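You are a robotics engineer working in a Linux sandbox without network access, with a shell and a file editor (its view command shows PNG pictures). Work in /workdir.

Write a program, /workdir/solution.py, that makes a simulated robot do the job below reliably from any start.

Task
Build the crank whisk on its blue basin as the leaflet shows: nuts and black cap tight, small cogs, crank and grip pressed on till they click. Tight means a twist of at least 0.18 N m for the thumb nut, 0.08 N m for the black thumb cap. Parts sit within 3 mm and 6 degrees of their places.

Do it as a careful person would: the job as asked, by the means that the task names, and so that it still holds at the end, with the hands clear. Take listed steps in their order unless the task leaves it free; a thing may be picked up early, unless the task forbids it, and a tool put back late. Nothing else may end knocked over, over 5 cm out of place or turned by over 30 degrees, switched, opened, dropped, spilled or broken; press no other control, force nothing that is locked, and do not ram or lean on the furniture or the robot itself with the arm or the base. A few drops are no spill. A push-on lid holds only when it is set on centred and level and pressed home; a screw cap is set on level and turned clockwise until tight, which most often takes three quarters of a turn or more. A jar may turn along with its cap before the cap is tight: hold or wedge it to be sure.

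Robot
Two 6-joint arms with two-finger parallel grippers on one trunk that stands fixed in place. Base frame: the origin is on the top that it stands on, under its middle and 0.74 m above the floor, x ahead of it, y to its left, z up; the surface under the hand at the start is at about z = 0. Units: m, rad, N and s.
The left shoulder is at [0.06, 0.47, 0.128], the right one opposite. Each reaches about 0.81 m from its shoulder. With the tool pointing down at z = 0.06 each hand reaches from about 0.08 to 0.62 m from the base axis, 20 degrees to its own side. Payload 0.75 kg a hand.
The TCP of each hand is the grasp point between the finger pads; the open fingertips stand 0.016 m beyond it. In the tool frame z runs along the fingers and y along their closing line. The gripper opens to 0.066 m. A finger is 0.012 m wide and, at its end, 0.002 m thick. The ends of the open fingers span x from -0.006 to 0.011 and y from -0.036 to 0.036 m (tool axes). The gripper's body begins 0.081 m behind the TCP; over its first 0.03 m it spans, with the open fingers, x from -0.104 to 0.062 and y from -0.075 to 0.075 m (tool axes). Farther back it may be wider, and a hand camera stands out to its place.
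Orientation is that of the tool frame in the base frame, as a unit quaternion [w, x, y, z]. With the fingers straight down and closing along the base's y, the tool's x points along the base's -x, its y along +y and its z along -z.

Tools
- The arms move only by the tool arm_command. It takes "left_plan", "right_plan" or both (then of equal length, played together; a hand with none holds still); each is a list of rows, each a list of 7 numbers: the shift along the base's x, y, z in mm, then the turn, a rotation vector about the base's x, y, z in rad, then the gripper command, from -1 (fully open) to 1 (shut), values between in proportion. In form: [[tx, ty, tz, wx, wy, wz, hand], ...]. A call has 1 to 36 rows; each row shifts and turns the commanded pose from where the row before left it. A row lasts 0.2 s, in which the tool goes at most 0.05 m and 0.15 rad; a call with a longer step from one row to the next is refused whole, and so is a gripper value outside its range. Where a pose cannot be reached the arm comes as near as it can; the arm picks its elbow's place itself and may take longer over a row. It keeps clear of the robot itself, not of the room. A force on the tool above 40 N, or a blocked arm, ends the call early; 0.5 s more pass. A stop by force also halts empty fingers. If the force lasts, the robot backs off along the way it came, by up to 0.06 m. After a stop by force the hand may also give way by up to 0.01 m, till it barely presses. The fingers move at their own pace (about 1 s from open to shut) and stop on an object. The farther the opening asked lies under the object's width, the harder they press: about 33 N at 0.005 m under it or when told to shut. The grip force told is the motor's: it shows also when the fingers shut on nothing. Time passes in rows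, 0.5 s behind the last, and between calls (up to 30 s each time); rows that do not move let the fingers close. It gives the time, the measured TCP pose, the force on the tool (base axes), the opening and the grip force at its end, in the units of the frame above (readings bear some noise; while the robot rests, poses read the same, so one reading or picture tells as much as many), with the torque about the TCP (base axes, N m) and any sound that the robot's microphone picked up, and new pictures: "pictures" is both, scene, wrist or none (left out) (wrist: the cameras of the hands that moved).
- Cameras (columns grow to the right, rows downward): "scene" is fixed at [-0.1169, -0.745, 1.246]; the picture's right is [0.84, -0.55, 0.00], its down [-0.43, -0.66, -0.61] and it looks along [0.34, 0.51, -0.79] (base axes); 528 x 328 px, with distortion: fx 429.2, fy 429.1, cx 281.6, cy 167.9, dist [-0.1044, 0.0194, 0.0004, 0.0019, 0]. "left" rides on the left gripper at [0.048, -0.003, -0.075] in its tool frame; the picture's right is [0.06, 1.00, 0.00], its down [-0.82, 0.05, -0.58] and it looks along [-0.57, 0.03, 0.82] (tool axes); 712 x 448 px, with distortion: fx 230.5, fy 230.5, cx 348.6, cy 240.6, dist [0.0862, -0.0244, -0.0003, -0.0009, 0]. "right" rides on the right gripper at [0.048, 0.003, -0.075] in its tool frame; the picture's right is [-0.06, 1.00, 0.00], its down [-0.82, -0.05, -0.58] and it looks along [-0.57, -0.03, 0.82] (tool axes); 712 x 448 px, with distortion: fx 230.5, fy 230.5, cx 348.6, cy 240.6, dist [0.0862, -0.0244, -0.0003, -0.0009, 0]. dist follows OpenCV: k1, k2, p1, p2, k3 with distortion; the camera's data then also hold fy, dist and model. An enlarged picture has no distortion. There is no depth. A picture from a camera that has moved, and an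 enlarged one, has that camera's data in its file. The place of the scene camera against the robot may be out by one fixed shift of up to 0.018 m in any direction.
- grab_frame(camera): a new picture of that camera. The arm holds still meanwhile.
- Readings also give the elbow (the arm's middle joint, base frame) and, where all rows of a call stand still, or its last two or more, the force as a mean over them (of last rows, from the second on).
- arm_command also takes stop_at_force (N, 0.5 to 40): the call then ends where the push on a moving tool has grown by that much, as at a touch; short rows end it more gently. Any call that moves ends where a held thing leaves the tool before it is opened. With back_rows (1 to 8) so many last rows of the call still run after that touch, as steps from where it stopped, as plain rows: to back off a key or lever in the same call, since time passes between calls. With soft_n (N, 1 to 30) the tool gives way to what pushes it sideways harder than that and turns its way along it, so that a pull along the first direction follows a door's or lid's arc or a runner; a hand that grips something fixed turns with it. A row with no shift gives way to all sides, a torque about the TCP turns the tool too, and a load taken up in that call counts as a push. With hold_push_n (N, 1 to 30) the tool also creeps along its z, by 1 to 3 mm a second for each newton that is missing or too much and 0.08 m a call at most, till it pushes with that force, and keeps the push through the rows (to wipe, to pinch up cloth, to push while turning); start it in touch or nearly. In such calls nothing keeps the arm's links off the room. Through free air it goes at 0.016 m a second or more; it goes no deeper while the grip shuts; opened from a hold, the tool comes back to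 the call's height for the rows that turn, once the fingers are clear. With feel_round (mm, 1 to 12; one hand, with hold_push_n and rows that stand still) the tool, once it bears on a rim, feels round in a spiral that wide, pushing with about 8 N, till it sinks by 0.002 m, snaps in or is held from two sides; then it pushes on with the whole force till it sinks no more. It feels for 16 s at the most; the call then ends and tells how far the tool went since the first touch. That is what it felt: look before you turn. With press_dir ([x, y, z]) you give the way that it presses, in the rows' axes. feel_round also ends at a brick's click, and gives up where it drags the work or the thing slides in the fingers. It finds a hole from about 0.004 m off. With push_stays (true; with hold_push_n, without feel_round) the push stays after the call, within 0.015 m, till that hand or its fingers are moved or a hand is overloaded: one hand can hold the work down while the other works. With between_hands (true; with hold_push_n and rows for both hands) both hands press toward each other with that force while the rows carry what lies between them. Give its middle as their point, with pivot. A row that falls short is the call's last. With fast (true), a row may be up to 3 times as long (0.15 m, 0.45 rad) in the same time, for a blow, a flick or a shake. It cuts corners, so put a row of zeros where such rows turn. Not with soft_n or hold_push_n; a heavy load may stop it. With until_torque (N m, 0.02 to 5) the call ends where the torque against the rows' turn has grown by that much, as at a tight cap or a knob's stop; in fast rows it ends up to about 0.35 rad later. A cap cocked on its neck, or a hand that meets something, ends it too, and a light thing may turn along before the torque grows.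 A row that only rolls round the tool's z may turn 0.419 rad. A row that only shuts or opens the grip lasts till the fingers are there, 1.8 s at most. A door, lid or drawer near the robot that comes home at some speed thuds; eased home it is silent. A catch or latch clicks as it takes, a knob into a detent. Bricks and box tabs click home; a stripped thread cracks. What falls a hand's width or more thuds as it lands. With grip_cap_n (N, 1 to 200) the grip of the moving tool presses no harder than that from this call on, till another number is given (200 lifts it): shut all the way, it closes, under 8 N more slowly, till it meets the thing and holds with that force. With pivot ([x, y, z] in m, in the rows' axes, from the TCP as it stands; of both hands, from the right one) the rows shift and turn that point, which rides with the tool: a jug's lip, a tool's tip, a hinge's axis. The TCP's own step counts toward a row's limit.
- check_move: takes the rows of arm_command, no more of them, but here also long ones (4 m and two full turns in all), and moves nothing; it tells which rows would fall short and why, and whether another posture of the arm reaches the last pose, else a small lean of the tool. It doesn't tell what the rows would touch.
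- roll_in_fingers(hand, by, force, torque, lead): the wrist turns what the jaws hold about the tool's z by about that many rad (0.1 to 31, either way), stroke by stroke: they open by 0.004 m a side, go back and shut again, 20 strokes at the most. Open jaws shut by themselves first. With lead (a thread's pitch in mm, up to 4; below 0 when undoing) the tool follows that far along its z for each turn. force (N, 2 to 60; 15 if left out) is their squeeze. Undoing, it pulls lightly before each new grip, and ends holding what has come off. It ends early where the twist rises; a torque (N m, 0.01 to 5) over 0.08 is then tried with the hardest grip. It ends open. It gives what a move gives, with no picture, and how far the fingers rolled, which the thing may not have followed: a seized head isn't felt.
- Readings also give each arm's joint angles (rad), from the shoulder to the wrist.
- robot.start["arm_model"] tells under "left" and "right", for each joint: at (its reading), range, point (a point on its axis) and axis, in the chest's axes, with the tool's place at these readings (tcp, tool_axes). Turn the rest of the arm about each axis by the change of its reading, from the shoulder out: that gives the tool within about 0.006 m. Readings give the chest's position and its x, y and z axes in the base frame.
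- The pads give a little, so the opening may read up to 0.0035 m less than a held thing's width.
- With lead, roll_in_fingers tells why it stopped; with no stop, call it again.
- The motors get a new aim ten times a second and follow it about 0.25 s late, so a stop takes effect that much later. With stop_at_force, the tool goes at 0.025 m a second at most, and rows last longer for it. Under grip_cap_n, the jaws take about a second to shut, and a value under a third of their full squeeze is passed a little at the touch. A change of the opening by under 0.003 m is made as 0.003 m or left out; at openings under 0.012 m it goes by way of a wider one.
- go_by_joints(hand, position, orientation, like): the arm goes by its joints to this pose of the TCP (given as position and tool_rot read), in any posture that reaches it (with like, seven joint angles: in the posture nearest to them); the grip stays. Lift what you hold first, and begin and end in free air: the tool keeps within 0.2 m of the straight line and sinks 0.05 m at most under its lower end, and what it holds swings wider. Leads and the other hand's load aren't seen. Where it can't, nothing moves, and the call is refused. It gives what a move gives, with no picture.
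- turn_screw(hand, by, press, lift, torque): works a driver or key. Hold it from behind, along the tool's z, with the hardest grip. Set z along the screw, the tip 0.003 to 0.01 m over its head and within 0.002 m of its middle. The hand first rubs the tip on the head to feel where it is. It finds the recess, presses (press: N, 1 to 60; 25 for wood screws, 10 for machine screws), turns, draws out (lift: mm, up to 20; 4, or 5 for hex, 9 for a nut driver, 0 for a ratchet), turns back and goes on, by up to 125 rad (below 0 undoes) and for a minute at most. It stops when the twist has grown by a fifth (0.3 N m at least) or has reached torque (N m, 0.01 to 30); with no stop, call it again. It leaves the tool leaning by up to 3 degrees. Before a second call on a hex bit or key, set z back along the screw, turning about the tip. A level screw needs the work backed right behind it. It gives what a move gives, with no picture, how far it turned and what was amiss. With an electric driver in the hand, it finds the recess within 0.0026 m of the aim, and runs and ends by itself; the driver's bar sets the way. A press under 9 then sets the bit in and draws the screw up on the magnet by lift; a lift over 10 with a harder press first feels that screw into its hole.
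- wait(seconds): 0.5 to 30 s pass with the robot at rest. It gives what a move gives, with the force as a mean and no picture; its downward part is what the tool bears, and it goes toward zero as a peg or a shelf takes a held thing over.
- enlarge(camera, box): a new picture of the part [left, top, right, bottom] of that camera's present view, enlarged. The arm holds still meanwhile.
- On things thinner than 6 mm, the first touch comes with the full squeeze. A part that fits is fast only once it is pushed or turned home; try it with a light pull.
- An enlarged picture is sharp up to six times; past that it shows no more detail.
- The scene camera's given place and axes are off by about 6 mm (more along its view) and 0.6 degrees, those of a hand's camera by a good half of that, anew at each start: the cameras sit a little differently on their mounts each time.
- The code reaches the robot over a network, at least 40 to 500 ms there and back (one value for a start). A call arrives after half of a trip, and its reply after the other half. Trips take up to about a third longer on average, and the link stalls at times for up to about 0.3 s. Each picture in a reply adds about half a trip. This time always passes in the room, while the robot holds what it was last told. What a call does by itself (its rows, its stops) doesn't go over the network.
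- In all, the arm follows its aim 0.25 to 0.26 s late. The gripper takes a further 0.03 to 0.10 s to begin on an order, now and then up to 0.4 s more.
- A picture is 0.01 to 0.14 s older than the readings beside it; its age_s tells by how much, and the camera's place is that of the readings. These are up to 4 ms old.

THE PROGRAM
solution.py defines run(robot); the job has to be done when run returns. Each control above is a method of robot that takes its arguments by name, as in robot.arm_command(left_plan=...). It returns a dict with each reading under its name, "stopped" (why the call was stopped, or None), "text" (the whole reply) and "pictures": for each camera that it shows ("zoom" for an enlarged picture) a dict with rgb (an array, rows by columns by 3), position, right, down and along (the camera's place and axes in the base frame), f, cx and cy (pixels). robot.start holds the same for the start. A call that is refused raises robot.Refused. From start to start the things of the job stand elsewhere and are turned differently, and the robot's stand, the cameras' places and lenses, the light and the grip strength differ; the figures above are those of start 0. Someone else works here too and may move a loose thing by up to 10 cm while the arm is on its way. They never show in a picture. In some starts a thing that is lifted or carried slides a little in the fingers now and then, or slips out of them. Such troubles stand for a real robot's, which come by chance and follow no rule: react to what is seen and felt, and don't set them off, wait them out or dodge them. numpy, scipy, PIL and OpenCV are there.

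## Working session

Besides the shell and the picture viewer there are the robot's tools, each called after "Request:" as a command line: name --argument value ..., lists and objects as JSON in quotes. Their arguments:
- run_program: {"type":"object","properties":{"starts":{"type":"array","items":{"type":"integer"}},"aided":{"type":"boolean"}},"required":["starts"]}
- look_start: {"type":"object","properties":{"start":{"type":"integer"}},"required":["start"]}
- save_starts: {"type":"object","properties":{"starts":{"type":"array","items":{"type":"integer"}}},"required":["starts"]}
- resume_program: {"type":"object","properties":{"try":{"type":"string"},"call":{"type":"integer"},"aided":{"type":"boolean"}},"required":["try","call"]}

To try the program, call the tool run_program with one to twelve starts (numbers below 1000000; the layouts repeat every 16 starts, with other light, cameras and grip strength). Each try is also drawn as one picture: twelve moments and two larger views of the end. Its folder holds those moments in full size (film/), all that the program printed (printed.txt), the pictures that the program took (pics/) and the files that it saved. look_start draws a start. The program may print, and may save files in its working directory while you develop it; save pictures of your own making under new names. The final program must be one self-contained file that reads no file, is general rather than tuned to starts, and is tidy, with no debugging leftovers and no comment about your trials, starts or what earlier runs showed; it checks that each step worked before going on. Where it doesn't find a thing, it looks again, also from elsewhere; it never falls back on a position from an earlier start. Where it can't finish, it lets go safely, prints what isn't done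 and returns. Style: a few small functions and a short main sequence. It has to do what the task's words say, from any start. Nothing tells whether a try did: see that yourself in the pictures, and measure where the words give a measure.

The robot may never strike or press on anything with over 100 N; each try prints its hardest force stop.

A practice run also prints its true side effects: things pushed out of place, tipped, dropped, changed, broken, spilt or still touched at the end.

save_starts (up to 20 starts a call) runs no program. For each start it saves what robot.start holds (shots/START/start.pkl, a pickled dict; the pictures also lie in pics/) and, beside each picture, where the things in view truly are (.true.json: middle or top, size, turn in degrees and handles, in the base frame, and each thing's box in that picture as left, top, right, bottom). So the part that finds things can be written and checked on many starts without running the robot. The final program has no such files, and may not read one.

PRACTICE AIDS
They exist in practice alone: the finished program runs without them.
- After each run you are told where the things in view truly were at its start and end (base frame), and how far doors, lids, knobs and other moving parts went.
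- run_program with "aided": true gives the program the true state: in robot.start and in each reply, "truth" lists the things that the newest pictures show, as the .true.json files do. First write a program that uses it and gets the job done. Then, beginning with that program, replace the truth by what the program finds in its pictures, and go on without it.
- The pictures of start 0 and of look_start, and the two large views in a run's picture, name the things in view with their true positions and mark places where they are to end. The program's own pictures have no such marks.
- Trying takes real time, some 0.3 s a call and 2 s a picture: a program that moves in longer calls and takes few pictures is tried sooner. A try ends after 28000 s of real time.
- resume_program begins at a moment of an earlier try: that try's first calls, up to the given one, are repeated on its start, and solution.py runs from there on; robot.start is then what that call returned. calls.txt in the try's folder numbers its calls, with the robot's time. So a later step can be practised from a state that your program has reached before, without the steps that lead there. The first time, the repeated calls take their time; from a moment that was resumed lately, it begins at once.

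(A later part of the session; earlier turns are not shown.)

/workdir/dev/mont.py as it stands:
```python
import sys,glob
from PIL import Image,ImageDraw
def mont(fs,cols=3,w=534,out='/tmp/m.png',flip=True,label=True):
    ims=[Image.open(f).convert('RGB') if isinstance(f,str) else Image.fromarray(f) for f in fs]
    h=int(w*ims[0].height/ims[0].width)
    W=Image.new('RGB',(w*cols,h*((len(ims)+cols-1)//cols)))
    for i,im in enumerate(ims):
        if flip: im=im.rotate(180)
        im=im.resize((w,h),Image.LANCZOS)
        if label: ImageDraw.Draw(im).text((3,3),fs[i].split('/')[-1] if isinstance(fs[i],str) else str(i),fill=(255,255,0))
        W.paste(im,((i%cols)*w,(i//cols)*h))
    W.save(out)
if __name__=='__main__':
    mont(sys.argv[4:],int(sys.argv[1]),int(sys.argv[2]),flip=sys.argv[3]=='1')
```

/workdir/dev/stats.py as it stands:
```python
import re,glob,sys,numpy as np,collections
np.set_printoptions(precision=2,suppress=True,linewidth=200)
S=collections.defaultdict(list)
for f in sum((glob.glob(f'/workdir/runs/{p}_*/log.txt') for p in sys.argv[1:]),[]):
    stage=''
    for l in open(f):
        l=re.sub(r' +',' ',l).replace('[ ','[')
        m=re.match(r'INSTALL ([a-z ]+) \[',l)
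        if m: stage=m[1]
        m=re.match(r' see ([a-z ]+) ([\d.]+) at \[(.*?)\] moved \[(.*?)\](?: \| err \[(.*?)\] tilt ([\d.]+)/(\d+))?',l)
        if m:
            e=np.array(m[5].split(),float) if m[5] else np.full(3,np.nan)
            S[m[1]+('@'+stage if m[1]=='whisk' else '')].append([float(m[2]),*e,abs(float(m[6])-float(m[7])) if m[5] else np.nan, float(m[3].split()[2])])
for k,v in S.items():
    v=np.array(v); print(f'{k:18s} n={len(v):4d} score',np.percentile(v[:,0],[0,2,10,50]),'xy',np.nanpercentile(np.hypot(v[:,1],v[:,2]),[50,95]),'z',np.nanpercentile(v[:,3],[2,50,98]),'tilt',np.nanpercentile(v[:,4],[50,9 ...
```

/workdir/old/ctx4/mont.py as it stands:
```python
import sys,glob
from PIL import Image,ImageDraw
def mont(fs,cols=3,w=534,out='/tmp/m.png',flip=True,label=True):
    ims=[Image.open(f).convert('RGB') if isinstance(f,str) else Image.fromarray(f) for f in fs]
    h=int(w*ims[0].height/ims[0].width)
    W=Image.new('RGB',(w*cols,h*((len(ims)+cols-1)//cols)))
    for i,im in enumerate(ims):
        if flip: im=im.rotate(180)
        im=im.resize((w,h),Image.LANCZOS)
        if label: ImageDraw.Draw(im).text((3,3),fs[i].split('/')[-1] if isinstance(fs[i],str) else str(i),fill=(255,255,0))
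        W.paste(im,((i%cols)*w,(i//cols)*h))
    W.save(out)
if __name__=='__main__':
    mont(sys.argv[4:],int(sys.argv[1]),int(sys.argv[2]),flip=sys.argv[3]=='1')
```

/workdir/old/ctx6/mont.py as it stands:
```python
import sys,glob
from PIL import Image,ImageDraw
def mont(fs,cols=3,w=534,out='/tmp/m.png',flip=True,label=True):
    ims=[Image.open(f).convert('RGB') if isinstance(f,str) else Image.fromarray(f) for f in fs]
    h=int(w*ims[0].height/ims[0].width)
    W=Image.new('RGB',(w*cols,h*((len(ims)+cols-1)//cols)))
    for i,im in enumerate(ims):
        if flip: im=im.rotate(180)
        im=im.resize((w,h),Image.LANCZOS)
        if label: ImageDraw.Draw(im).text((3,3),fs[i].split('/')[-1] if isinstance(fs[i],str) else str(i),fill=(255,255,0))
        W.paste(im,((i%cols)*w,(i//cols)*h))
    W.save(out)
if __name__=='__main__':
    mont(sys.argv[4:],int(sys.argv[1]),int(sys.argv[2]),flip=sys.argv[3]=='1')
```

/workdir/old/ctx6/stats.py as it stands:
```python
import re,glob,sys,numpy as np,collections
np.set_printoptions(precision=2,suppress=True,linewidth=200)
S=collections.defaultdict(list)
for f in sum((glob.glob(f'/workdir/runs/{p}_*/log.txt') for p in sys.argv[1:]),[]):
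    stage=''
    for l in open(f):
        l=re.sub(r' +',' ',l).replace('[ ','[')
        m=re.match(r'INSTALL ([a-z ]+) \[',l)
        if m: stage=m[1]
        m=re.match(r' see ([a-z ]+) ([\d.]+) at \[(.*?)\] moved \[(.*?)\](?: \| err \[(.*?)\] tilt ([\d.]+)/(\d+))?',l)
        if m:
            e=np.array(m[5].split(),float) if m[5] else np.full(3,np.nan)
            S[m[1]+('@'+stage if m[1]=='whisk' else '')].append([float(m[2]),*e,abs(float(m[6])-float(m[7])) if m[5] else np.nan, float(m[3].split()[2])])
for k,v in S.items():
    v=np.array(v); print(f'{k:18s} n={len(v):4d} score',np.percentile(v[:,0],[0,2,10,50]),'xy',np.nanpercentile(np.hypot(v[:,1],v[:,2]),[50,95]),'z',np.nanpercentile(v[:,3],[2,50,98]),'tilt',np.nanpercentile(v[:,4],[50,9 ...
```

```bash
cd /workdir && cat dev/kk.py; for s in 73 75; do echo "== $s"; sed 's/  */ /g; s/\[ /[/g' runs/035_start$s/log.txt | awk '/INSTALL guard/{p=1} p' | grep -v -E '^ (relax|\[k|aim|lower)' | grep -B7 -A2 -E 'slipped|not where' | cut -c1-190 | head -24; done
```

```text
# kk.py OUTCOLS W  start:regex[:nth] ... -> montage of the kept pictures that follow those log lines
import sys,glob,re
from mont import mont
fs=[]
for a in sys.argv[3:]:
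    st,pat,*n=a.split('::'); d=sorted(glob.glob(f'/workdir/runs/*_start{st}'))[-1]
    L=[re.sub(r' +',' ',l).replace('[ ','[') for l in open(d+'/log.txt')]
    hits=[int(re.search(r'\d+',L[i+1])[0]) for i,l in enumerate(L[:-1]) if re.search(pat,l) and L[i+1].startswith(' [k')]
    sel=eval('hits[%s]'%n[0]) if n else hits[:1]
    for h in (sel if isinstance(sel,list) else [sel]): fs+=glob.glob(f'{d}/k/{h:04d}_*')
mont(fs,int(sys.argv[1]),int(sys.argv[2])); print(len(fs))
== 73
 see guard 0.53 at [-3.24 -36.96 198.86] moved [-0.02 0.11 0.13 -0.1 0.13 -0.01] | err [1.27 1.01 -0.92] tilt 0.4/1 yaw -84.0
 held [56.08 -0.1 23.03] [-0.15 0. -0.99] width 30.9
 see whisk 0.76 at [-1.07 -5.64 0.07] moved [-1.58 -0.96 1.51 -0.29 0.31 0.26] | err [0.25 -0.33 -0.03] tilt 0.4/0 yaw -84.0
 see guard 0.8 at [2.51 -1.42 114.45] moved [-1.27 0.3 -0.38 -0.28 -1.5 -0.46] | err [-0.42 1.02 0.56] tilt 1.6/2 yaw -84.0
 held [57.36 0.34 23.22] [-0.13 0.01 -0.99] width 30.9
 see whisk 0.78 at [-0.79 -3.9 -0.53] moved [-0.3 1.19 -0.6 -0.12 0.03 0.01] | err [0.24 1.23 -0.64] tilt 0.1/0 yaw -84.0
 see guard 0 at [0.63 -4.87 101.79] moved [-0. -0.1 -0. 0. -0. -0. ] | err [0.18 0.14 -0.18] tilt 0.9/0 yaw -83.0
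FAILED install Failed('the guard has slipped') 1917.9 call 1458 
 travel right [-38.56 -91.2 306.88] spare -19.444 top 306.885
FAILED install Failed('no way is clear') 1920.5 call 1460 
== 75
 see guard 0.42 at [1.04 -1.27 97.68] moved [-0.23 -0.86 -3.21 -0.55 -0.24 0.36] | err [31.73 224.32 84.51] tilt 0.6/0 yaw -90.0
PROBE empty guard 0.422 0.187 [-0.4 -0.77 -3.32 -0.55 -0.24 0.41]
 route guard 16.495 direct 16.495 right take 0.449 put 16.046 left 0.0 G [0. 0.13 -0.99] 11.0 to [1.44 -0.5 101. ] [0. 0. 1.]
 route guard 16.452 direct 16.452 right take 0.406 put 16.046 left 0.0 G [0. 0.13 -0.99] 11.0 to [1.44 -0.5 101. ] [0. 0. 1.]
 travel right [111.16 -233.89 82.19] spare 5.0 top 293.483
 see guard 0.06 at [60.1 -223.83 15.05] moved [-0.55 1.1 4.82 -0.1 3.33 -1.65] | err [26.38 -81.38 -0.77] tilt 2.6/0 yaw -92.0
 see guard 0.06 at [60.35 -222.68 17.16] moved [-0.29 2.25 6.93 1.58 2.71 -2.18] | err [26.48 -81.12 1.9 ] tilt 2.4/0 yaw -92.0
FAILED install Failed('the guard is not where it was') 1888.2 call 1391 
 travel right [-12.08 -97.51 307.26] spare 5.0 top 307.639
 see whisk 0.62 at [1.91 -0.78 -1.03] moved [1.47 -0.27 -1.53 -0.21 -0.31 -0.03] | err [0.58 0.45 -1.13] tilt 0.4/0 yaw -90.0
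--
 see guard 0.44 at [-22.34 -4.05 205.69] moved [-0.02 -0.34 -1.33 0.36 1.66 -0.19] | err [-0.54 -0.66 0.29] tilt 2.2/2 yaw 90.0
 held [53.86 0.23 30.79] [-0.01 0. -1. ] width 30.9
 see whisk 0.77 at [1.08 -2.05 -1.71] moved [-0.09 -1.51 0.19 -0.17 -0.45 0.06] | err [-0.4 -0.87 -1.81] tilt 0.5/0 yaw -90.0
 see guard 0.67 at [-0.01 -3.12 115.2 ] moved [0.15 1.19 1.15 -1.13 -1.2 0.54] | err [-1.08 -0.48 0.46] tilt 1.8/1 yaw 90.0
 held [54. -0.95 29.64] [-0.03 -0.02 -1. ] width 30.9
 see whisk 0.88 at [-0.03 -1.59 0.22] moved [-0.25 0.14 1.93 0.01 -0.06 0.1 ] | err [-1.09 -0.61 0.12] tilt 0.1/0 yaw -90.0
 see guard 0 at [0.07 -1.34 100.84] moved [0.2 0. -0.1 -0. 0. 0. ] | err [-0.61 -0.46 -0.27] tilt 0.8/1 yaw 90.0
FAILED install Failed('the guard has slipped') 1959.0 call 1453 
 travel right [-23.13 -68.3 316.57] spare -4.669 top 316.568
FAILED install error("OpenCV(4.12.0) /io/opencv/modules/imgproc/src/imgwarp.cpp:1703: error: (-215:Assertion failed) !_map1.empty() in function 'remap'\n") 1973.6 call 1459 Traceback (most r
```

```bash
cd /workdir && dev/py dev/kk.py 3 520 '71::see guard 0.4 ::0' '71::see guard 0.4 ::1' '72::see guard 0.35' '73::see guard 0 ' '75::see guard 0 ' '75::see guard 0.67'; dev/py dev/stats.py 034 | grep guard; dev/py dev/stats.py 032 | grep guard
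```

```text
6
guard              n=  37 score [0.14 0.42 0.56 0.69] xy [1.27 2.3 ] z [-2.09  0.28  2.79] tilt [0.8  2.76]
whisk@guard        n=  16 score [0.48 0.5  0.57 0.69] xy [0.73 2.07] z [-0.75 -0.27  0.51] tilt [0.1  0.23]
guard              n=  44 score [0.43 0.44 0.54 0.66] xy [1.17 2.86] z [-2.37 -0.08  2.71] tilt [ 1.   34.72]
whisk@guard        n=  22 score [0.43 0.43 0.49 0.67] xy [1.33 3.34] z [-0.93 -0.18  0.64] tilt [0.15 0.39]
```

View /tmp/m.png

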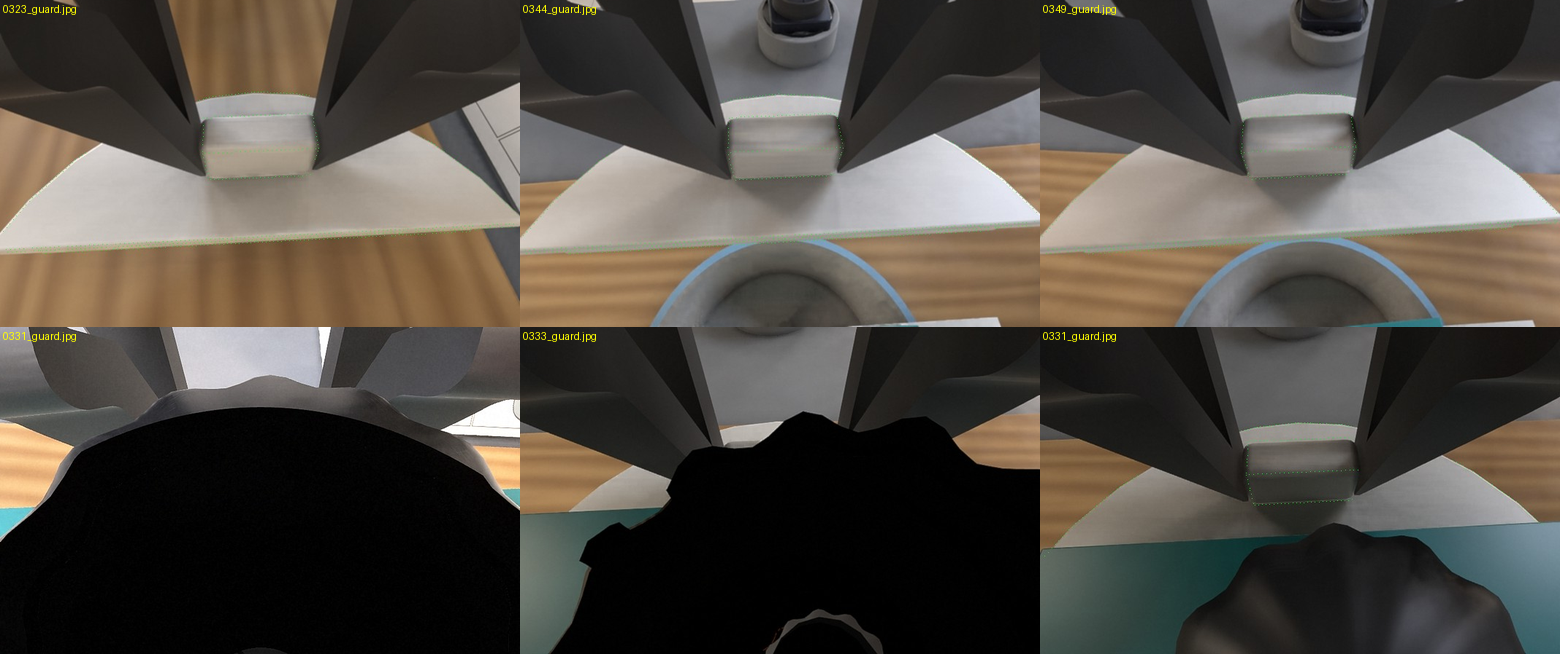

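```bash
cd /workdir && cat > dev/ctx.sh <<'EOF'
#!/bin/bash
# ctx.sh START regex before after [width]
d=$(ls -d /workdir/runs/*_start$1 | tail -1)
sed 's/  */ /g; s/\[ /[/g' $d/log.txt | grep -v -E '^ (relax|\[k|aim|twist)' | grep -E -B$3 -A$4 "$2" | cut -c1-${5:-170}
EOF
chmod +x dev/ctx.sh; dev/ctx.sh 71 'beater is not where' 4 8; echo; dev/ctx.sh 71 'crank is not well' 9 1; echo;  dev/ctx.sh 71 'whisk is not where' 5 2
```

```text
 on [-0.4 0.05 1.12 0.52 0.32 -0.18]
 see whisk 0.58 at [0.19 -0.31 -0.65] moved [-0.07 -0.18 -0.28 -0.03 0.07 0.22] | err [0.26 -0.29 -0.75] tilt 0.1/0 yaw -90.0
 see beater 0.41 at [-0.25 33.75 24.81] moved [-0.39 0.02 1.46 -0.03 -0.1 16.29] | err [-0.34 -0.23 0.81] tilt 0.1/0 yaw 17.0
 see beater 0.41 at [-0.09 33.91 25.01] moved [-0.23 0.18 1.66 -0.08 -0.13 16.3 ] | err [-0.23 -0.03 1.01] tilt 0.1/0 yaw 17.0
FAILED install Failed('the beater is not where it was') 333.1 call 289 
 travel left [-15.92 121.12 294.35] spare 5.0 top 294.355
 see whisk 0.69 at [0.51 -0.26 0.08] moved [0.19 0. 0.74 0.06 -0.01 -0.25] | err [0.5 -0.32 -0.02] tilt 0.1/0 yaw -90.0
 travel left [-13.2 73.35 247.46] spare 8.03 top 297.476
 see whisk 0.63 at [0.86 0.09 -0.41] moved [0.36 0.46 -0.5 0.15 -0.04 0.09] | err [0.81 -0.07 -0.51] tilt 0.2/0 yaw -90.0
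 see beater 0.51 at [0.1 33.62 25.04] moved [-0.36 -0.01 0.95 0.06 0.05 16.67] | err [0.16 -0.44 1.04] tilt 0.1/0 yaw 17.0
 see whisk 0.63 at [0.7 -0.34 -0.21] moved [-0.08 -0.15 0.2 0.07 -0.03 0. ] | err [0.67 -0.41 -0.31] tilt 0.1/0 yaw -90.0
 see beater 0.51 at [0.04 33.66 25.15] moved [0.08 0.31 -0.08 0.02 -0.03 16.66] | err [0.09 -0.4 1.15] tilt 0.1/0 yaw 17.0
 seated [-0.52 0.12 1.36 0.06 0.05 -0.09] basin [0.65 -0.46 0.14]

 see crank 0.2 at [1.81 -0.19 158.17] moved [-0.16 -0.34 -2.17 0.63 0.04 0.71] | err [42.69 244.95 145.74] tilt 0.6/0 yaw -65.0
PROBE empty crank 0.199 0.071 [0.04 -0.66 0.83 0.63 0.04 0.71]
 route crank 5.411 direct 5.411 right take 4.818 put 0.593 left 0.0 G [-0.11 -0.07 -0.99] 28 to [1.78 0.46 157.33] [0. 0. 1.]
 travel right [-44.97 -254.03 70.25] spare 5.0 top 328.887
 see crank 0.51 at [-48.96 -248.74 8.52] moved [2.05 -0.45 -4.37 -1.2 -2.03 -0.79] | err [1.33 -1.04 -2.75] tilt 3.6/0 yaw -65.0
 see crank 0.57 at [-49.28 -248.56 9.37] moved [-0.32 0.18 0.85 0.07 1.23 0.05] | err [1.36 -0.86 -2.13] tilt 2.4/0 yaw -65.0
 >> 1322.5 stopped in row 1 (right hand): the force on the tool passed its limit at 40 N (the readings are from after the stop); the commanded pose is now the measured on
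 >> 1327.1 stopped in row 1 (right hand): the force on the tool passed its limit at 52 N (the readings are from after the stop); the commanded pose is now the measured on
 width 40.4 0.1 held0 [2.38 -0.71 21.18]
FAILED install Failed('the crank is not well in the hand') 1327.1 call 1048 
 travel right [-38.2 -52.87 316.89] spare 5.0 top 317.468
 see whisk 0.61 at [1.32 0.34 0.12] moved [-0.46 -0.12 0.28 -0.14 0.17 -0.1 ] | err [0.5 -0.51 0.02] tilt 0.2/0 yaw -91.0
 route crank 15.455 direct 15.455 right take 15.277 put 0.178 left 0.0 G [0. 0. -1.] 8 to [1.65 0.6 157.61] [0. 0. 1.]
 travel right [-30.47 -295.26 81.7 ] spare 5.0 top 320.651
 see crank 0.6 at [-51.57 -245.67 10.33] moved [-2.29 2.88 0.96 2.96 3.09 1.83] | err [-0.42 1.6 -2.9 ] tilt 2.5/0 yaw -64.0
 see crank 0.54 at [-52.21 -245.29 10.22] moved [-0.63 0.38 -0.12 0. 0.27 -0.19] | err [-1.06 1.94 -3.08] tilt 2.6/0 yaw -64.0
 width 14.9 28.9 held0 [-52.88 0.33 25.7 ]
FAILED install Failed('the crank is not well in the hand') 1348.4 call 1067 
 travel right [8.94 -100.65 304.9 ] spare 5.0 top 304.903

 see whisk 0.43 at [3.3 1.83 -0.88] moved [1.25 1.2 -0.48 0.07 0.13 -0.15] | err [2.44 0.75 -0.98] tilt 0.2/0 yaw -91.0
 see crank 0.63 at [1.38 0.59 159.11] moved [-2.17 -1.1 2.49 0.18 -1.02 -0.27] | err [-0.46 0.85 1.87] tilt 1.0/0 yaw -92.0
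 see grip 0.66 at [-2.37 -56.15 196.36] moved [0.1 0.04 0.03 0.14 -0.27 -2.98] | err [1.08 0.76 1. ] tilt 1.7/1 yaw -140.0
 held [14.17 -0.17 21.57] [-0.79 -0.01 -0.61] width 23.9
 see whisk 0.38 at [1.73 0.91 -0.03] moved [-1.82 -0.78 0.85 -0. 0.26 0.23] | err [1. -0.08 -0.13] tilt 0.3/0 yaw -91.0
FAILED install Failed('the whisk is not where it was') 1449.8 call 1169 
 travel right [-35.66 -83.71 307.05] spare 0.078 top 307.054
 see whisk 0.56 at [1.47 0.16 0.61] moved [-2.08 -1.53 1.49 -0.07 0.13 0.11] | err [0.61 -0.76 0.51] tilt 0.1/0 yaw -91.0
```

```bash
cd /workdir && dev/ctx.sh 72 'whisk is not where' 7 8; dev/ctx.sh 72 'cog is not where' 6 3; echo; dev/ctx.sh 73 'whisk is not where' 7 3; echo; dev/ctx.sh 78 'nut is not well' 8 30 | head -48
```

```text
 see whisk 0.68 at [1.59 -1.8 0.09] moved [-0.07 -0.19 0.17 -0.18 0.08 -0.23] | err [0.67 -0.61 -0.01] tilt 0.2/0 yaw -90.0
 see thumb nut 0.77 at [0.62 -99.25 117.81] moved [0.04 -0.25 -0.88 0.19 -0.25 25.66] | err [0.59 -1.28 0.56] tilt 0.3/0 yaw 155.0
 seated [0.38 -0.79 0.22 0.24 -0.2 -0. ] basin [1.74 -1.46 -0.88]
 >> 921.6 stopped in row 27 (right hand): the torque grew by the amount asked; the commanded pose is now the measured one
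 >> 933.2 stopped in row 1 (right hand): the held thing left the tool; the commanded pose is now the measured one
 stroke 1.519 0.0 [18.47 -3.21 9.15 8.86 -10.92 -996.58] [0.17, -0.15, 0.03]
 see whisk 0.31 at [2.11 -6.01 -0.19] moved [0.37 -4.54 -0.27 0.1 0.07 -0.26] | err [1.18 -1.11 -0.29] tilt 0.1/0 yaw -83.0
FAILED install Failed('the whisk is not where it was') 944.3 call 714 
 travel right [-33.97 -89.89 307.63] spare 5.0 top 307.629
 see whisk 0.68 at [1.82 -5.27 0.31] moved [0.08 -3.81 0.22 -0.34 0.01 7. ] | err [0.81 0.08 0.21] tilt 0.3/0 yaw -83.0
 travel right [32.07 -114.91 259.68] spare 5.0 top 306.666
 see whisk 0.59 at [1.24 -5.14 0.13] moved [-0.55 -0.5 -0.18 -0.32 0.18 0.08] | err [0.44 0.19 0.03] tilt 0.4/0 yaw -83.0
 see thumb nut 0.82 at [13.01 -101.25 115.78] moved [0.83 -0.17 -5.02 -0.19 0.34 -5.93] | err [0.06 0.77 -1.47] tilt 0.4/0 yaw -30.0
 see whisk 0.59 at [1.07 -4.93 0.36] moved [-0.52 -0.39 0.23 -0.25 0.21 0.03] | err [0.29 0.32 0.26] tilt 0.3/0 yaw -83.0
 see thumb nut 0.83 at [12.94 -101.26 115.72] moved [0.01 -0.09 -0.29 0. 0.14 13.98] | err [-0. 0.77 -1.53] tilt 0.5/0 yaw -30.0
 seated [0.91 -0.37 -2.13 -0.26 0.44 -0.08] basin [1.46 -4.47 6.22]
 route small cog 7.262 direct 7.262 right take 4.474 put 2.787 left 0.0 G [-0.71 0. -0.71] 19 to [-1.81 28.96 117.79] [0. 0. 1.]
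 route small cog 2.858 direct 2.858 right take 1.774 put 1.084 left 0.0 G [-0.38 0. -0.92] 19 to [-1.81 28.96 117.79] [0. 0. 1.]
 travel left [-74.06 470.29 318.97] spare 5.0 top 326.001
 travel right [-133.44 -240.79 77.07] spare 5.0 top 315.368
 see small cog 0.02 at [-147.45 -247.89 18.78] moved [-10.44 14.52 5.84 0.52 0.93 2.99] | err [43.68 -28.96 15.78] tilt 0.9/90 yaw 90.0
 see small cog 0.02 at [-147.38 -249.43 18.54] moved [-10.37 12.98 5.6 -0.17 1.12 29.45] | err [43.76 -30.35 15.54] tilt 0.9/90 yaw 90.0
FAILED install Failed('the small cog is not where it was') 1045.4 call 805 
 travel right [-35.92 -72.86 313.71] spare 5.0 top 313.71
 see whisk 0.69 at [1.03 -5.92 -0.2 ] moved [-0.77 -1.08 0. -0.16 0.2 0.03] | err [0.24 -0.75 -0.3 ] tilt 0.3/0 yaw -84.0
 travel right [-74.19 -467.47 319.56] spare 5.0 top 336.359

 see whisk 0.71 at [1.88 -2.03 0.09] moved [0.7 -0.63 -0.09 -0.03 -0.17 -0.21] | err [0.7 -1. -0.01] tilt 0.2/0 yaw -91.0
 see thumb nut 0.83 at [0.29 -98.92 118.03] moved [-0. 0.09 -0.84 0.07 -0.06 20.76] | err [0.28 -0.93 0.78] tilt 0.1/0 yaw 110.0
 seated [0.58 0.04 0.45 0.08 -0.04 0. ] basin [1.56 -1.97 -1.09]
 >> 1033.6 stopped in row 28 (right hand): the torque grew by the amount asked; the commanded pose is now the measured one
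 >> 1044.9 stopped in row 1 (right hand): the held thing left the tool; the commanded pose is now the measured one
 stroke 1.576 0.0 [19.13 -2.82 6.03 16.89 1.7 -977.77] [0.35, -0.11, -0.01]
 see whisk 0.35 at [-0.31 -6.06 0.21] moved [-1.87 -4.08 0.13 0.05 -0.05 -0.06] | err [0.63 -1.11 0.11] tilt 0.1/0 yaw -84.0
FAILED install Failed('the whisk is not where it was') 1056.6 call 766 
 travel right [-6.58 -76.98 314.62] spare 5.0 top 314.619
 see whisk 0.79 at [-0.85 -4.38 -0.48] moved [-2.41 -2.4 -0.57 -0.04 -0.24 7.2 ] | err [-0.1 0.65 -0.58] tilt 0.2/0 yaw -84.0
 travel right [30.93 -116.25 258.19] spare 8.35 top 313.248

 >> 921.3 left hand out of reach, approached as far as the arm can: row 1 (row 1: the arm would meet the robot's body; short by 0.007 m and 0.017 rad)
 >> 923.5 left hand out of reach, approached as far as the arm can: row 1 (row 1: the arm would meet the robot's body; short by 0.011 m and 0.017 rad)
 >> 925.7 left hand out of reach, approached as far as the arm can: row 1 (row 1: the arm would meet the robot's body; short by 0.011 m and 0.017 rad)
 >> 927.9 left hand out of reach, approached as far as the arm can: row 1 (row 1: the arm would meet the robot's body; short by 0.011 m and 0.035 rad)
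 >> 930.1 left hand out of reach, approached as far as the arm can: row 1 (row 1: the arm would meet the robot's body; short by 0.013 m and 0.035 rad)
 >> 932.4 left hand out of reach, approached as far as the arm can: row 1 (row 1: the arm would meet the robot's body; short by 0.012 m and 0.035 rad)
 >> 934.5 left hand out of reach, approached as far as the arm can: row 1 (row 1: the arm would meet the robot's body; short by 0.012 m and 0.035 rad)
 width 0.0 22.7 held0 [-6.91 9.9 34.19]
FAILED install Failed('the thumb nut is not well in the hand') 936.2 call 586 
 travel left [-38.91 88.79 307.73] spare 0.511 top 310.314
 see whisk 0.64 at [-0.67 2.61 0.41] moved [-1.03 -0.05 0.85 0.18 0.31 -0.04] | err [0.66 -0.58 0.31] tilt 0.4/0 yaw -88.0
 route thumb nut 18.551 direct 18.551 left take 11.679 put 6.872 left 0.0 G [-0.92 0. -0.38] 28 to [2.71 -94.7 117.91] [0. 0. 1.]
 travel left [-202.73 334.21 60.84] spare 0.638 top 307.324
 see thumb nut 0.77 at [-173.14 338.6 14.13] moved [0.32 -0.03 0.22 -39.33 8.48 1.27] | err [0.27 -0.87 1.16] tilt 89.8/90 yaw 79.0
 >> 957.2 left hand out of reach, approached as far as the arm can: row 1 (row 1: the arm would meet the robot's body; short by 0.006 m and 0.017 rad)
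 see thumb nut 0.77 at [-173.16 338.72 13.86] moved [-0.03 0.13 -0.28 -39.47 7.91 0.13] | err [0.24 -0.74 0.88] tilt 89.8/90 yaw 79.0
 >> 961.5 left hand out of reach, approached as far as the arm can: row 1 (row 1: the arm would meet the robot's body; short by 0.008 m and 0.0 rad)
 >> 963.7 left hand out of reach, approached as far as the arm can: row 1 (row 1: the arm would meet the robot's body; short by 0.006 m and 0.0 rad)
 >> 966.0 left hand out of reach, approached as far as the arm can: row 1 (row 1: the arm would meet the robot's body; short by 0.006 m and 0.017 rad)
 >> 968.2 left hand out of reach, approached as far as the arm can: row 1 (row 1: the arm would meet the robot's body; short by 0.011 m and 0.017 rad)
 >> 970.4 left hand out of reach, approached as far as the arm can: row 1 (row 1: the arm would meet the robot's body; short by 0.012 m and 0.035 rad)
 >> 972.6 left hand out of reach, approached as far as the arm can: row 1 (row 1: the arm would meet the robot's body; short by 0.012 m and 0.035 rad)
 >> 974.7 left hand out of reach, approached as far as the arm can: row 1 (row 1: the arm would meet the robot's body; short by 0.008 m and 0.017 rad)
 >> 977.0 left hand out of reach, approached as far as the arm can: row 1 (row 1: the arm would meet the robot's body; short by 0.009 m and 0.035 rad)
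FAILED install Refused('it found no way there; nothing moved') 977.0 call 619 Traceback (most recent call last):
 File "/workdir/dev/main.py", line 62, in persist
 return step(shop, *args)
 File "/workdir/dev/main.py", line 17, in install
 part = shop.chance and shop.lacks(kind) and find_seated(shop, kind, seat) or bring(shop, kind, seat)
 ~~~~~^^^^^^^^^^^^^^^^^^
 File "/workdir/dev/act.py", line 184, in bring
 take(shop, arm, part, G, width)
 ~~~~^^^^^^^^^^^^^^^^^^^^^^^^^^^
 File "/workdir/dev/act.py", line 66, in take
 come_to(shop, arm, part, G, width + 2 * ROOM)
 ~~~~~~~^^^^^^^^^^^^^^^^^^^^^^^^^^^^^^^^^^^^^^
 File "/workdir/dev/act.py", line 63, in come_to
 ~~~^^^^^^^^^^^^^^^^^^^^^^^^^^^^^^^^^^^^^^^^^^^^^^^^^^^^^^^^^^^^^^^^^^^
 File "/workdir/dev/act.py", line 23, in aim
```

```bash
cd /workdir && sed 's/  */ /g; s/\[ /[/g' runs/035_start71/log.txt | awk '/INSTALL crank/{p=1} /INSTALL grip/{p=0} p' | grep -v '^ \[k' | sed -n '7,42p' | cut -c1-200; dev/py dev/kk.py 3 520 '71::see crank 0.51' '71::see crank 0.57' '71::see crank 0.54'; grep -n -E "^ *(10[34][0-9])\b" runs/035_start71/calls.txt | cut -c1-150 | head -20
```

```text
 route crank 5.411 direct 5.411 right take 4.818 put 0.593 left 0.0 G [-0.11 -0.07 -0.99] 28 to [1.78 0.46 157.33] [0. 0. 1.]
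 travel right [-44.97 -254.03 70.25] spare 5.0 top 328.887
 see crank 0.51 at [-48.96 -248.74 8.52] moved [2.05 -0.45 -4.37 -1.2 -2.03 -0.79] | err [1.33 -1.04 -2.75] tilt 3.6/0 yaw -65.0
 see crank 0.57 at [-49.28 -248.56 9.37] moved [-0.32 0.18 0.85 0.07 1.23 0.05] | err [1.36 -0.86 -2.13] tilt 2.4/0 yaw -65.0
 >> 1322.5 stopped in row 1 (right hand): the force on the tool passed its limit at 40 N (the readings are from after the stop); the commanded pose is now the measured one
 relax [0.39 -17.22 -0.58 0.03 -6.22 0.36] 
 aim 8 1.133 above 3.141
 >> 1327.1 stopped in row 1 (right hand): the force on the tool passed its limit at 52 N (the readings are from after the stop); the commanded pose is now the measured one
 width 40.4 0.1 held0 [2.38 -0.71 21.18]
FAILED install Failed('the crank is not well in the hand') 1327.1 call 1048 
 relax [-0.01 -16.72 -1.17 -0.09 -3.2 -1.78] 
 relax [-0.46 -18.09 -0.2 1.77 -4.15 -3.47] 
 travel right [-38.2 -52.87 316.89] spare 5.0 top 317.468
 see whisk 0.61 at [1.32 0.34 0.12] moved [-0.46 -0.12 0.28 -0.14 0.17 -0.1 ] | err [0.5 -0.51 0.02] tilt 0.2/0 yaw -91.0
 route crank 15.455 direct 15.455 right take 15.277 put 0.178 left 0.0 G [0. 0. -1.] 8 to [1.65 0.6 157.61] [0. 0. 1.]
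 travel right [-30.47 -295.26 81.7 ] spare 5.0 top 320.651
 see crank 0.6 at [-51.57 -245.67 10.33] moved [-2.29 2.88 0.96 2.96 3.09 1.83] | err [-0.42 1.6 -2.9 ] tilt 2.5/0 yaw -64.0
 see crank 0.54 at [-52.21 -245.29 10.22] moved [-0.63 0.38 -0.12 0. 0.27 -0.19] | err [-1.06 1.94 -3.08] tilt 2.6/0 yaw -64.0
 aim 1 0.661 above -1.227
 width 14.9 28.9 held0 [-52.88 0.33 25.7 ]
FAILED install Failed('the crank is not well in the hand') 1348.4 call 1067 
 relax [-2.1 -18.96 1.01 3.71 -7.22 -7.22] 
 relax [1.58 -17.17 -1.11 -1.18 0.66 2.08] 
 travel right [8.94 -100.65 304.9 ] spare 5.0 top 304.903
 see whisk 0.63 at [0.89 0.38 -0.06] moved [-0.76 -0.22 -0.17 0.03 0.3 -0.02] | err [0.2 -0.65 -0.16] tilt 0.3/0 yaw -91.0
 route crank 13.66 direct 13.66 right take 12.352 put 1.309 left 0.0 G [-0.13 0. -0.99] 28 to [1.45 0.32 157.44] [0. 0. 1.]
 travel right [-47.07 -255.84 66.98] spare 5.0 top 306.839
 see crank 0.59 at [-48.47 -248.96 9.78] moved [3.73 -3.67 -0.43 -3.11 -1.7 0.07] | err [1.27 -0.93 -1.96] tilt 1.0/0 yaw -64.0
 see crank 0.56 at [-48.67 -248.58 10.95] moved [-0.2 0.38 1.16 -0.22 0.63 -0.41] | err [1.08 -0.57 -0.83] tilt 1.0/0 yaw -64.0
 aim 1 0.364 above 1.196
 width 26.9 28.7 held0 [0.72 -0.22 19.01]
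 see crank 0.55 at [-51.97 -248.9 40.95] moved [-0.32 0.58 2.32 0.41 0.03 0.78] | err [1.32 0.25 0.99] tilt 0.6/0 yaw -63.0
 held [1.78 -0.24 16.84] [0.18 0.01 -0.98] width 26.9
 travel right [1.42 -4.52 211.67] spare 2.789 top 211.673
 see crank 0.69 at [1.45 0.46 195.38] moved [-0.05 0.16 0.48 0.48 -0.09 0.26] | err [1.13 -0.36 1.03] tilt 0.5/1 yaw -91.0
 held [2.03 -0.3 16.4 ] [0.18 0.01 -0.98] width 26.9
3
1030:1030 1309.8 s enlarge
1031:1031 1312.9 s arm_command
1032:1032 1314.4 s arm_command
1033:1033 1315.5 s wait
1034:1034 1315.5 s enlarge
1035:1035 1316.6 s arm_command
1036:1036 1317.7 s wait
1037:1037 1317.7 s enlarge
1038:1038 1318.8 s arm_command
1039:1039 1319.7 s arm_command
1040:1040 1320.4 s arm_command
1041:1041 1321.4 s arm_command
1042:1042 1322.5 s arm_command
1043:1043 1323.2 s go_by_joints
1044:1044 1324.0 s arm_command
1045:1045 1324.8 s arm_command
1046:1046 1325.5 s arm_command
1047:1047 1326.3 s arm_command
1048:1048 1327.1 s arm_command
1049:1049 1327.8 s go_by_joints
```

View /tmp/m.png

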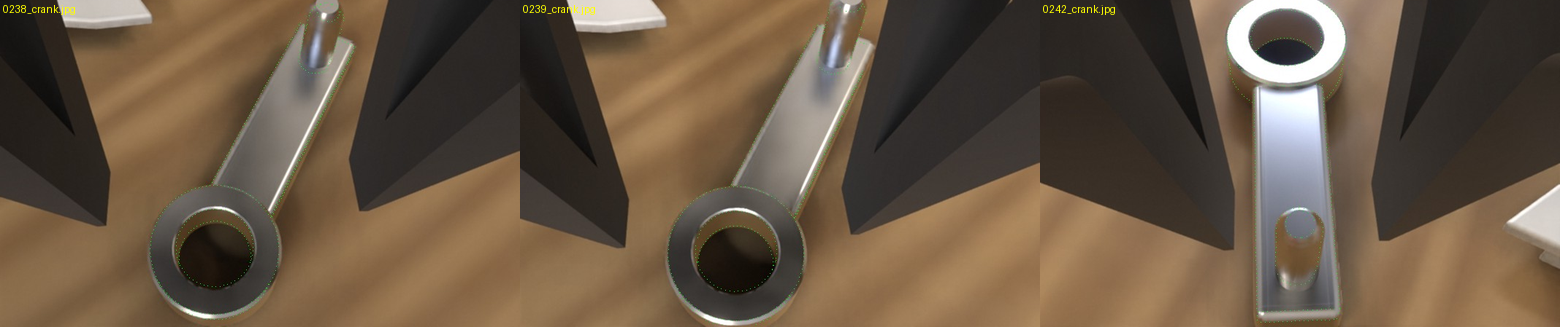

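```bash
cd /workdir && for s in 72 73 75 77; do echo "== $s"; sed 's/  */ /g; s/\[ /[/g' runs/035_start$s/log.txt | awk '/INSTALL thumb nut \[0. -97/{p=1} /INSTALL small/{p=0} p' | grep -E 'TIGHTEN|stroke|twist|>>|basin' | tail -n 24 | cut -c1-110 | sed 's/stopped in //; s/the commanded.*//' | awk '/twist/{printf "%s/%s/%s ", $3, $6, ""; next} {print}' | tail -n 9; done; dev/ctx.sh 75 'OpenCV' 0 22 120 | grep -E 'File|Error' | tail -6
```

```text
== 72
 seated [0.91 -0.37 -2.13 -0.26 0.44 -0.08] basin [1.46 -4.47 6.22]
TIGHTEN right 41 [-0.1 -0.03 -0.99]
 >> 985.7 row 3 (right hand): the torque grew by the amount asked; 
0.012/0.15]/ 0.015/0.11]/ 0.007/-0.04]/ 0.004/0.01]/ 0.003/0.01]/ 0.009/0.04]/ 0.01/0.05]/ 0.011/0.18]/ 0.013/0.19]/ 0.016/0.26]/ 0.024/0.31]/ 0.024/0.32]/ 0.029/0.33]/ 0.03/0.36]/  stroke -2.129 25.1 [-59.66 -1.25 3.76 127.31 -14.72 -4672.51] [0.23, -0.04, 0.36]
 seated [0.23 -0.73 -0.49 -0.01 -0.1 -0. ] basin [2.63 -5.85 5.88]
 >> 1008.3 row 6 (right hand): the torque grew by the amount asked; 
0.026/0.35]/ 0.03/0.47]/  stroke -2.118 25.1 [-62.56 -24.44 41.4 153.47 -43.2 -4659.23] [-0.12, -0.03, 0.47]
 seated [0.32 -0.85 -0.71 0.03 -0.09 0. ] basin [2.08 -5.94 5.99]
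== 73
0.025/0.39]/ 0.025/0.32]/ 0.022/0.35]/ 0.028/0.37]/ 0.011/0.17]/ 0.021/0.27]/ 0.011/0.07]/ 0.008/0.14]/ 0.005/0.09]/  >> 1044.9 row 1 (right hand): the held thing left the tool; 
0.0/0.07]/ 0.004/0.03]/ 0.003/-0.01]/  stroke 1.576 0.0 [19.13 -2.82 6.03 16.89 1.7 -977.77] [0.35, -0.11, -0.01]
 seated [0.93 0.15 -0.9 -0.05 -0.03 0.05] basin [-1.18 -4.65 6.07]
TIGHTEN right 41 [0. 0. -1.]
 >> 1098.2 row 5 (right hand): the torque grew by the amount asked; 
0.018/0.18]/ 0.024/0.36]/ 0.024/0.36]/ 0.036/0.43]/ 0.034/0.46]/  stroke -1.905 25.1 [-0.6 -1.1 1.76 -5.36 -5.13 -4473.5 ] [-0.3, 0.23, 0.46]
 seated [0.45 0.1 -0.48 -0.05 0.01 -0. ] basin [-0.39 -6.03 5.91]
== 75
 stroke 2.446 25.1 [2.83 3.27 -2.22 -1.92 3.99 -2.9 ] [-0.06, 0.15, 0.09]
 seated [0.64 0.18 2.18 -0.05 -0.04 -0. ] basin [-1.14 -0.74 0.56]
 stroke 2.443 25.2 [3.44 -0.18 3. -1.44 -4.27 -4.41] [-0.2, 0.26, 0.04]
 seated [0.67 -0.02 1.1 -0.01 -0.06 -0. ] basin [-0.42 -2.08 -0.09]
 stroke 2.441 26.9 [1.52 -0.97 3.21 -0.89 -2.57 -1.6 ] [-0.16, 0.3, 0.05]
 seated [0.74 -0.24 0.47 -0.1 -0.12 -0. ] basin [-0.17 -1.89 -0.09]
 >> 1076.9 row 25 (right hand): the torque grew by the amount asked; 
0.03/0.32]/ 0.037/0.52]/  stroke 0.773 25.4 [1.52 -1.96 5.4 2.03 0.01 -1663.6 ] [0.17, -0.23, 0.52]
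 seated [0.9 -0.13 -0.07 -0.02 -0.04 0. ] basin [-0.24 -1.78 -0.15]
== 77
 stroke 2.43 25.1 [5.15 0.83 1.15 -0.78 -0.41 -1.67] [-0.11, 0.08, 0.04]
 seated [-0.09 -0.12 1.83 0.14 -0.07 -0. ] basin [0.41 -1.86 -0.48]
 stroke 2.429 27.1 [0.03 0.13 1.47 -3.46 1.81 -0.79] [-0.17, 0.31, 0.06]
 seated [-0.1 -0.1 1.26 0.19 -0.2 0. ] basin [0.44 -2.43 -0.96]
 stroke 2.425 25.4 [2.49 0.96 1.3 2.82 2.76 -6.5 ] [0.12, 0.07, 0.03]
 seated [-0.14 -0.15 0.3 0.14 -0.08 -0. ] basin [0.52 -3.21 -1.52]
 >> 980.5 row 27 (right hand): the torque grew by the amount asked; 
0.028/0.35]/ 0.03/0.43]/ 0.034/0.45]/  stroke 1.09 25.1 [1.77 -0.38 2.21 -6.11 -3.57 -1342.02] [-0.22, 0.33, 0.45]
 seated [-0.07 -0.07 0.12 0.1 -0.03 -0. ] basin [0.34 -3.59 -1.88]
 File "/workdir/dev/main.py", line 61, in persist
 File "/workdir/dev/main.py", line 48, in recover
 File "/workdir/dev/find.py", line 43, in find_whisk
 File "/workdir/dev/work.py", line 71, in observe_whisk
 File "/workdir/dev/see.py", line 27, in spot_basin
 File "/workdir/dev/core.py", line 211, in match
```

```bash
cd /workdir && sed 's/  */ /g; s/\[ /[/g' runs/035_start72/log.txt | awk '/INSTALL thumb nut \[0. -97/{p=1} /FAILED/{p=0} p' | grep -E 'TIGHTEN|stroke|twist|>>|basin' | tail -n 22 | cut -c1-100; sed 's/  */ /g; s/\[ /[/g' runs/035_start73/log.txt | awk '/INSTALL thumb nut \[0. -97/{p=1} /FAILED/{p=0} p' | grep -E 'TIGHTEN|stroke|twist|>>|basin' | tail -n 21 | cut -c1-100; echo; grep -h -E "twist|TIGHTEN|stroke" runs/03[245]_*/log.txt | sed 's/  */ /g; s/\[ /[/g; s/ \]/]/' | awk '/TIGHTEN/{h=$2 $3" "$6} /twist/{n++; t=t" "$6} /stroke/{if(n){print h, n, t}; n=0; t=""}' | tr -d ']' | cut -c1-130 | head -50
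```

```text
 seated [0.54 -0.49 1.89 0.1 -0.22 -0. ] basin [2.03 -1. -0.05]
 stroke 2.518 25.1 [3.76 0.55 1.13 0.34 3.15 -4.9 ] [-0.28, 0.37, 0.05]
 seated [0.35 -0.53 1.1 0.14 -0.05 -0. ] basin [1.66 -1.61 -0.65]
 stroke 2.517 25.1 [1.8 2.23 -2.21 0.58 3.95 -2.39] [0.38, -0.13, 0.04]
 seated [0.38 -0.79 0.22 0.24 -0.2 -0. ] basin [1.74 -1.46 -0.88]
 >> 921.6 stopped in row 27 (right hand): the torque grew by the amount asked; the commanded pose is
 twist 1.174 0.024 [-0.35, 0.36, 0.32]
 twist 1.199 0.024 [-0.33, 0.31, 0.3]
 twist 1.222 0.027 [-0.28, 0.34, 0.36]
 twist 1.251 0.023 [0.33, -0.21, 0.36]
 twist 1.276 0.023 [0.23, -0.17, 0.32]
 twist 1.292 0.031 [-0.35, 0.2, 0.36]
 twist 1.328 0.021 [0.14, -0.11, 0.33]
 twist 1.357 0.017 [-0.03, 0.07, 0.12]
 twist 1.379 0.02 [0.17, -0.26, 0.24]
 twist 1.401 0.023 [0.0, -0.14, 0.28]
 twist 1.435 0.014 [-0.19, 0.02, 0.1]
 twist 1.467 0.007 [-0.11, 0.24, 0.02]
 >> 933.2 stopped in row 1 (right hand): the held thing left the tool; the commanded pose is now the
 twist 1.497 0.0 [-0.32, 0.11, 0.04]
 twist 1.519 0.005 [0.17, -0.15, 0.03]
 stroke 1.519 0.0 [18.47 -3.21 9.15 8.86 -10.92 -996.58] [0.17, -0.15, 0.03]
 stroke 2.551 25.3 [4.24 -1.3 3.33 3.71 -1.81 -8.29] [0.24, 0.0, 0.03]
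 seated [0.58 -0.05 1.29 0. 0.09 0. ] basin [1.18 -1.4 -0.88]
 stroke 2.547 25.0 [3.02 0.9 0.92 3.71 -1.6 -8.71] [0.07, -0.38, 0.09]
 seated [0.58 0.04 0.45 0.08 -0.04 0. ] basin [1.56 -1.97 -1.09]
 >> 1033.6 stopped in row 28 (right hand): the torque grew by the amount asked; the commanded pose i
 twist 1.255 0.027 [-0.47, 0.14, 0.34]
 twist 1.279 0.027 [0.27, -0.08, 0.32]
 twist 1.306 0.025 [0.09, -0.28, 0.39]
 twist 1.332 0.025 [0.27, -0.05, 0.32]
 twist 1.359 0.022 [-0.21, 0.34, 0.35]
 twist 1.379 0.028 [0.06, -0.31, 0.37]
 twist 1.42 0.011 [-0.19, 0.29, 0.17]
 twist 1.436 0.021 [0.19, -0.17, 0.27]
 twist 1.471 0.011 [-0.25, 0.07, 0.07]
 twist 1.498 0.008 [-0.2, 0.01, 0.14]
 twist 1.526 0.005 [-0.11, 0.1, 0.09]
 >> 1044.9 stopped in row 1 (right hand): the held thing left the tool; the commanded pose is now th
 twist 1.526 0.0 [-0.17, 0.26, 0.07]
 twist 1.55 0.004 [-0.06, 0.16, 0.03]
 twist 1.576 0.003 [0.35, -0.11, -0.01]
 stroke 1.576 0.0 [19.13 -2.82 6.03 16.89 1.7 -977.77] [0.35, -0.11, -0.01]

left41 -1. 6  0.29 0.35 0.4 0.36 0.43 0.45
right41 -1. 5  0.23 0.33 0.42 0.39 0.47
right21 -0.93 1  0.35
left41 -1. 4  0.22 0.37 0.39 0.48
right41 -1. 6  0.27 0.36 0.41 0.39 0.4 0.5
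left21 -0.95 1  0.25
right41 -1. 4  0.35 0.35 0.4 0.46
left41 -1. 6  0.25 0.36 0.44 0.44 0.44 0.52
right41 -1. 2  0.2 0.37
left41 -1. 5  0.28 0.39 0.4 0.43 0.51
right41 -1. 2  0.3 0.5
left41 -1. 4  0.31 0.35 0.37 0.45
right41 -1. 2  0.34 0.49
left41 -1. 2  0.2 0.3
left41 -1. 3  0.36 0.43 0.48
right41 -1. 8  0.32 0.34 0.41 0.38 0.44 0.43 0.4 0.47
left41 -1. 3  0.37 0.44 0.51
right41 -1. 4  0.31 0.44 0.43 0.52
right21 -0.93 1  0.27
left41 -1. 5  0.32 0.39 0.44 0.43 0.49
right41 -1. 5  0.31 0.31 0.39 0.41 0.46
left21 -0.93 11  0.2 0.24 0.19 0.24 0.21 0.23 0.2 0.22 0.24 0.24 0.4
left41 -1. 2  0.35 0.48
right41 -1. 6  0.33 0.35 0.38 0.4 0.41 0.49
left41 -1. 5  0.21 0.29 0.38 0.4 0.48
right41 -1. 3  0.33 0.42 0.53
right41 -1. 2  0.18 0.5
left41 -1. 5  0.31 0.38 0.36 0.42 0.46
right41 -1. 14  0.32 0.3 0.36 0.36 0.32 0.36 0.33 0.12 0.24 0.28 0.1 0.02 0.04 0.03
right41 -0.99 14  0.15 0.11 -0.04 0.01 0.01 0.04 0.05 0.18 0.19 0.26 0.31 0.32 0.33 0.36
right41 -0.99 2  0.35 0.47
right21 -0.95 10  0.14 0.18 0.18 0.23 0.2 0.2 0.18 0.21 0.23 0.28
left41 -1. 6  0.3 0.41 0.43 0.43 0.42 0.45
right41 -1. 14  0.34 0.32 0.39 0.32 0.35 0.37 0.17 0.27 0.07 0.14 0.09 0.07 0.03 -0.01
right41 -1. 5  0.18 0.36 0.36 0.43 0.46
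right21 -0.99 2  0.22 0.3
left41 -1. 2  0.44 0.48
right41 -1. 2  0.32 0.52
left21 -0.97 2  0.22 0.28
left41 -1. 5  0.32 0.4 0.39 0.44 0.45
right41 -1. 3  0.35 0.43 0.45
right41 -1. 1  0.31
left41 -1. 4  0.35 0.42 0.39 0.47
```

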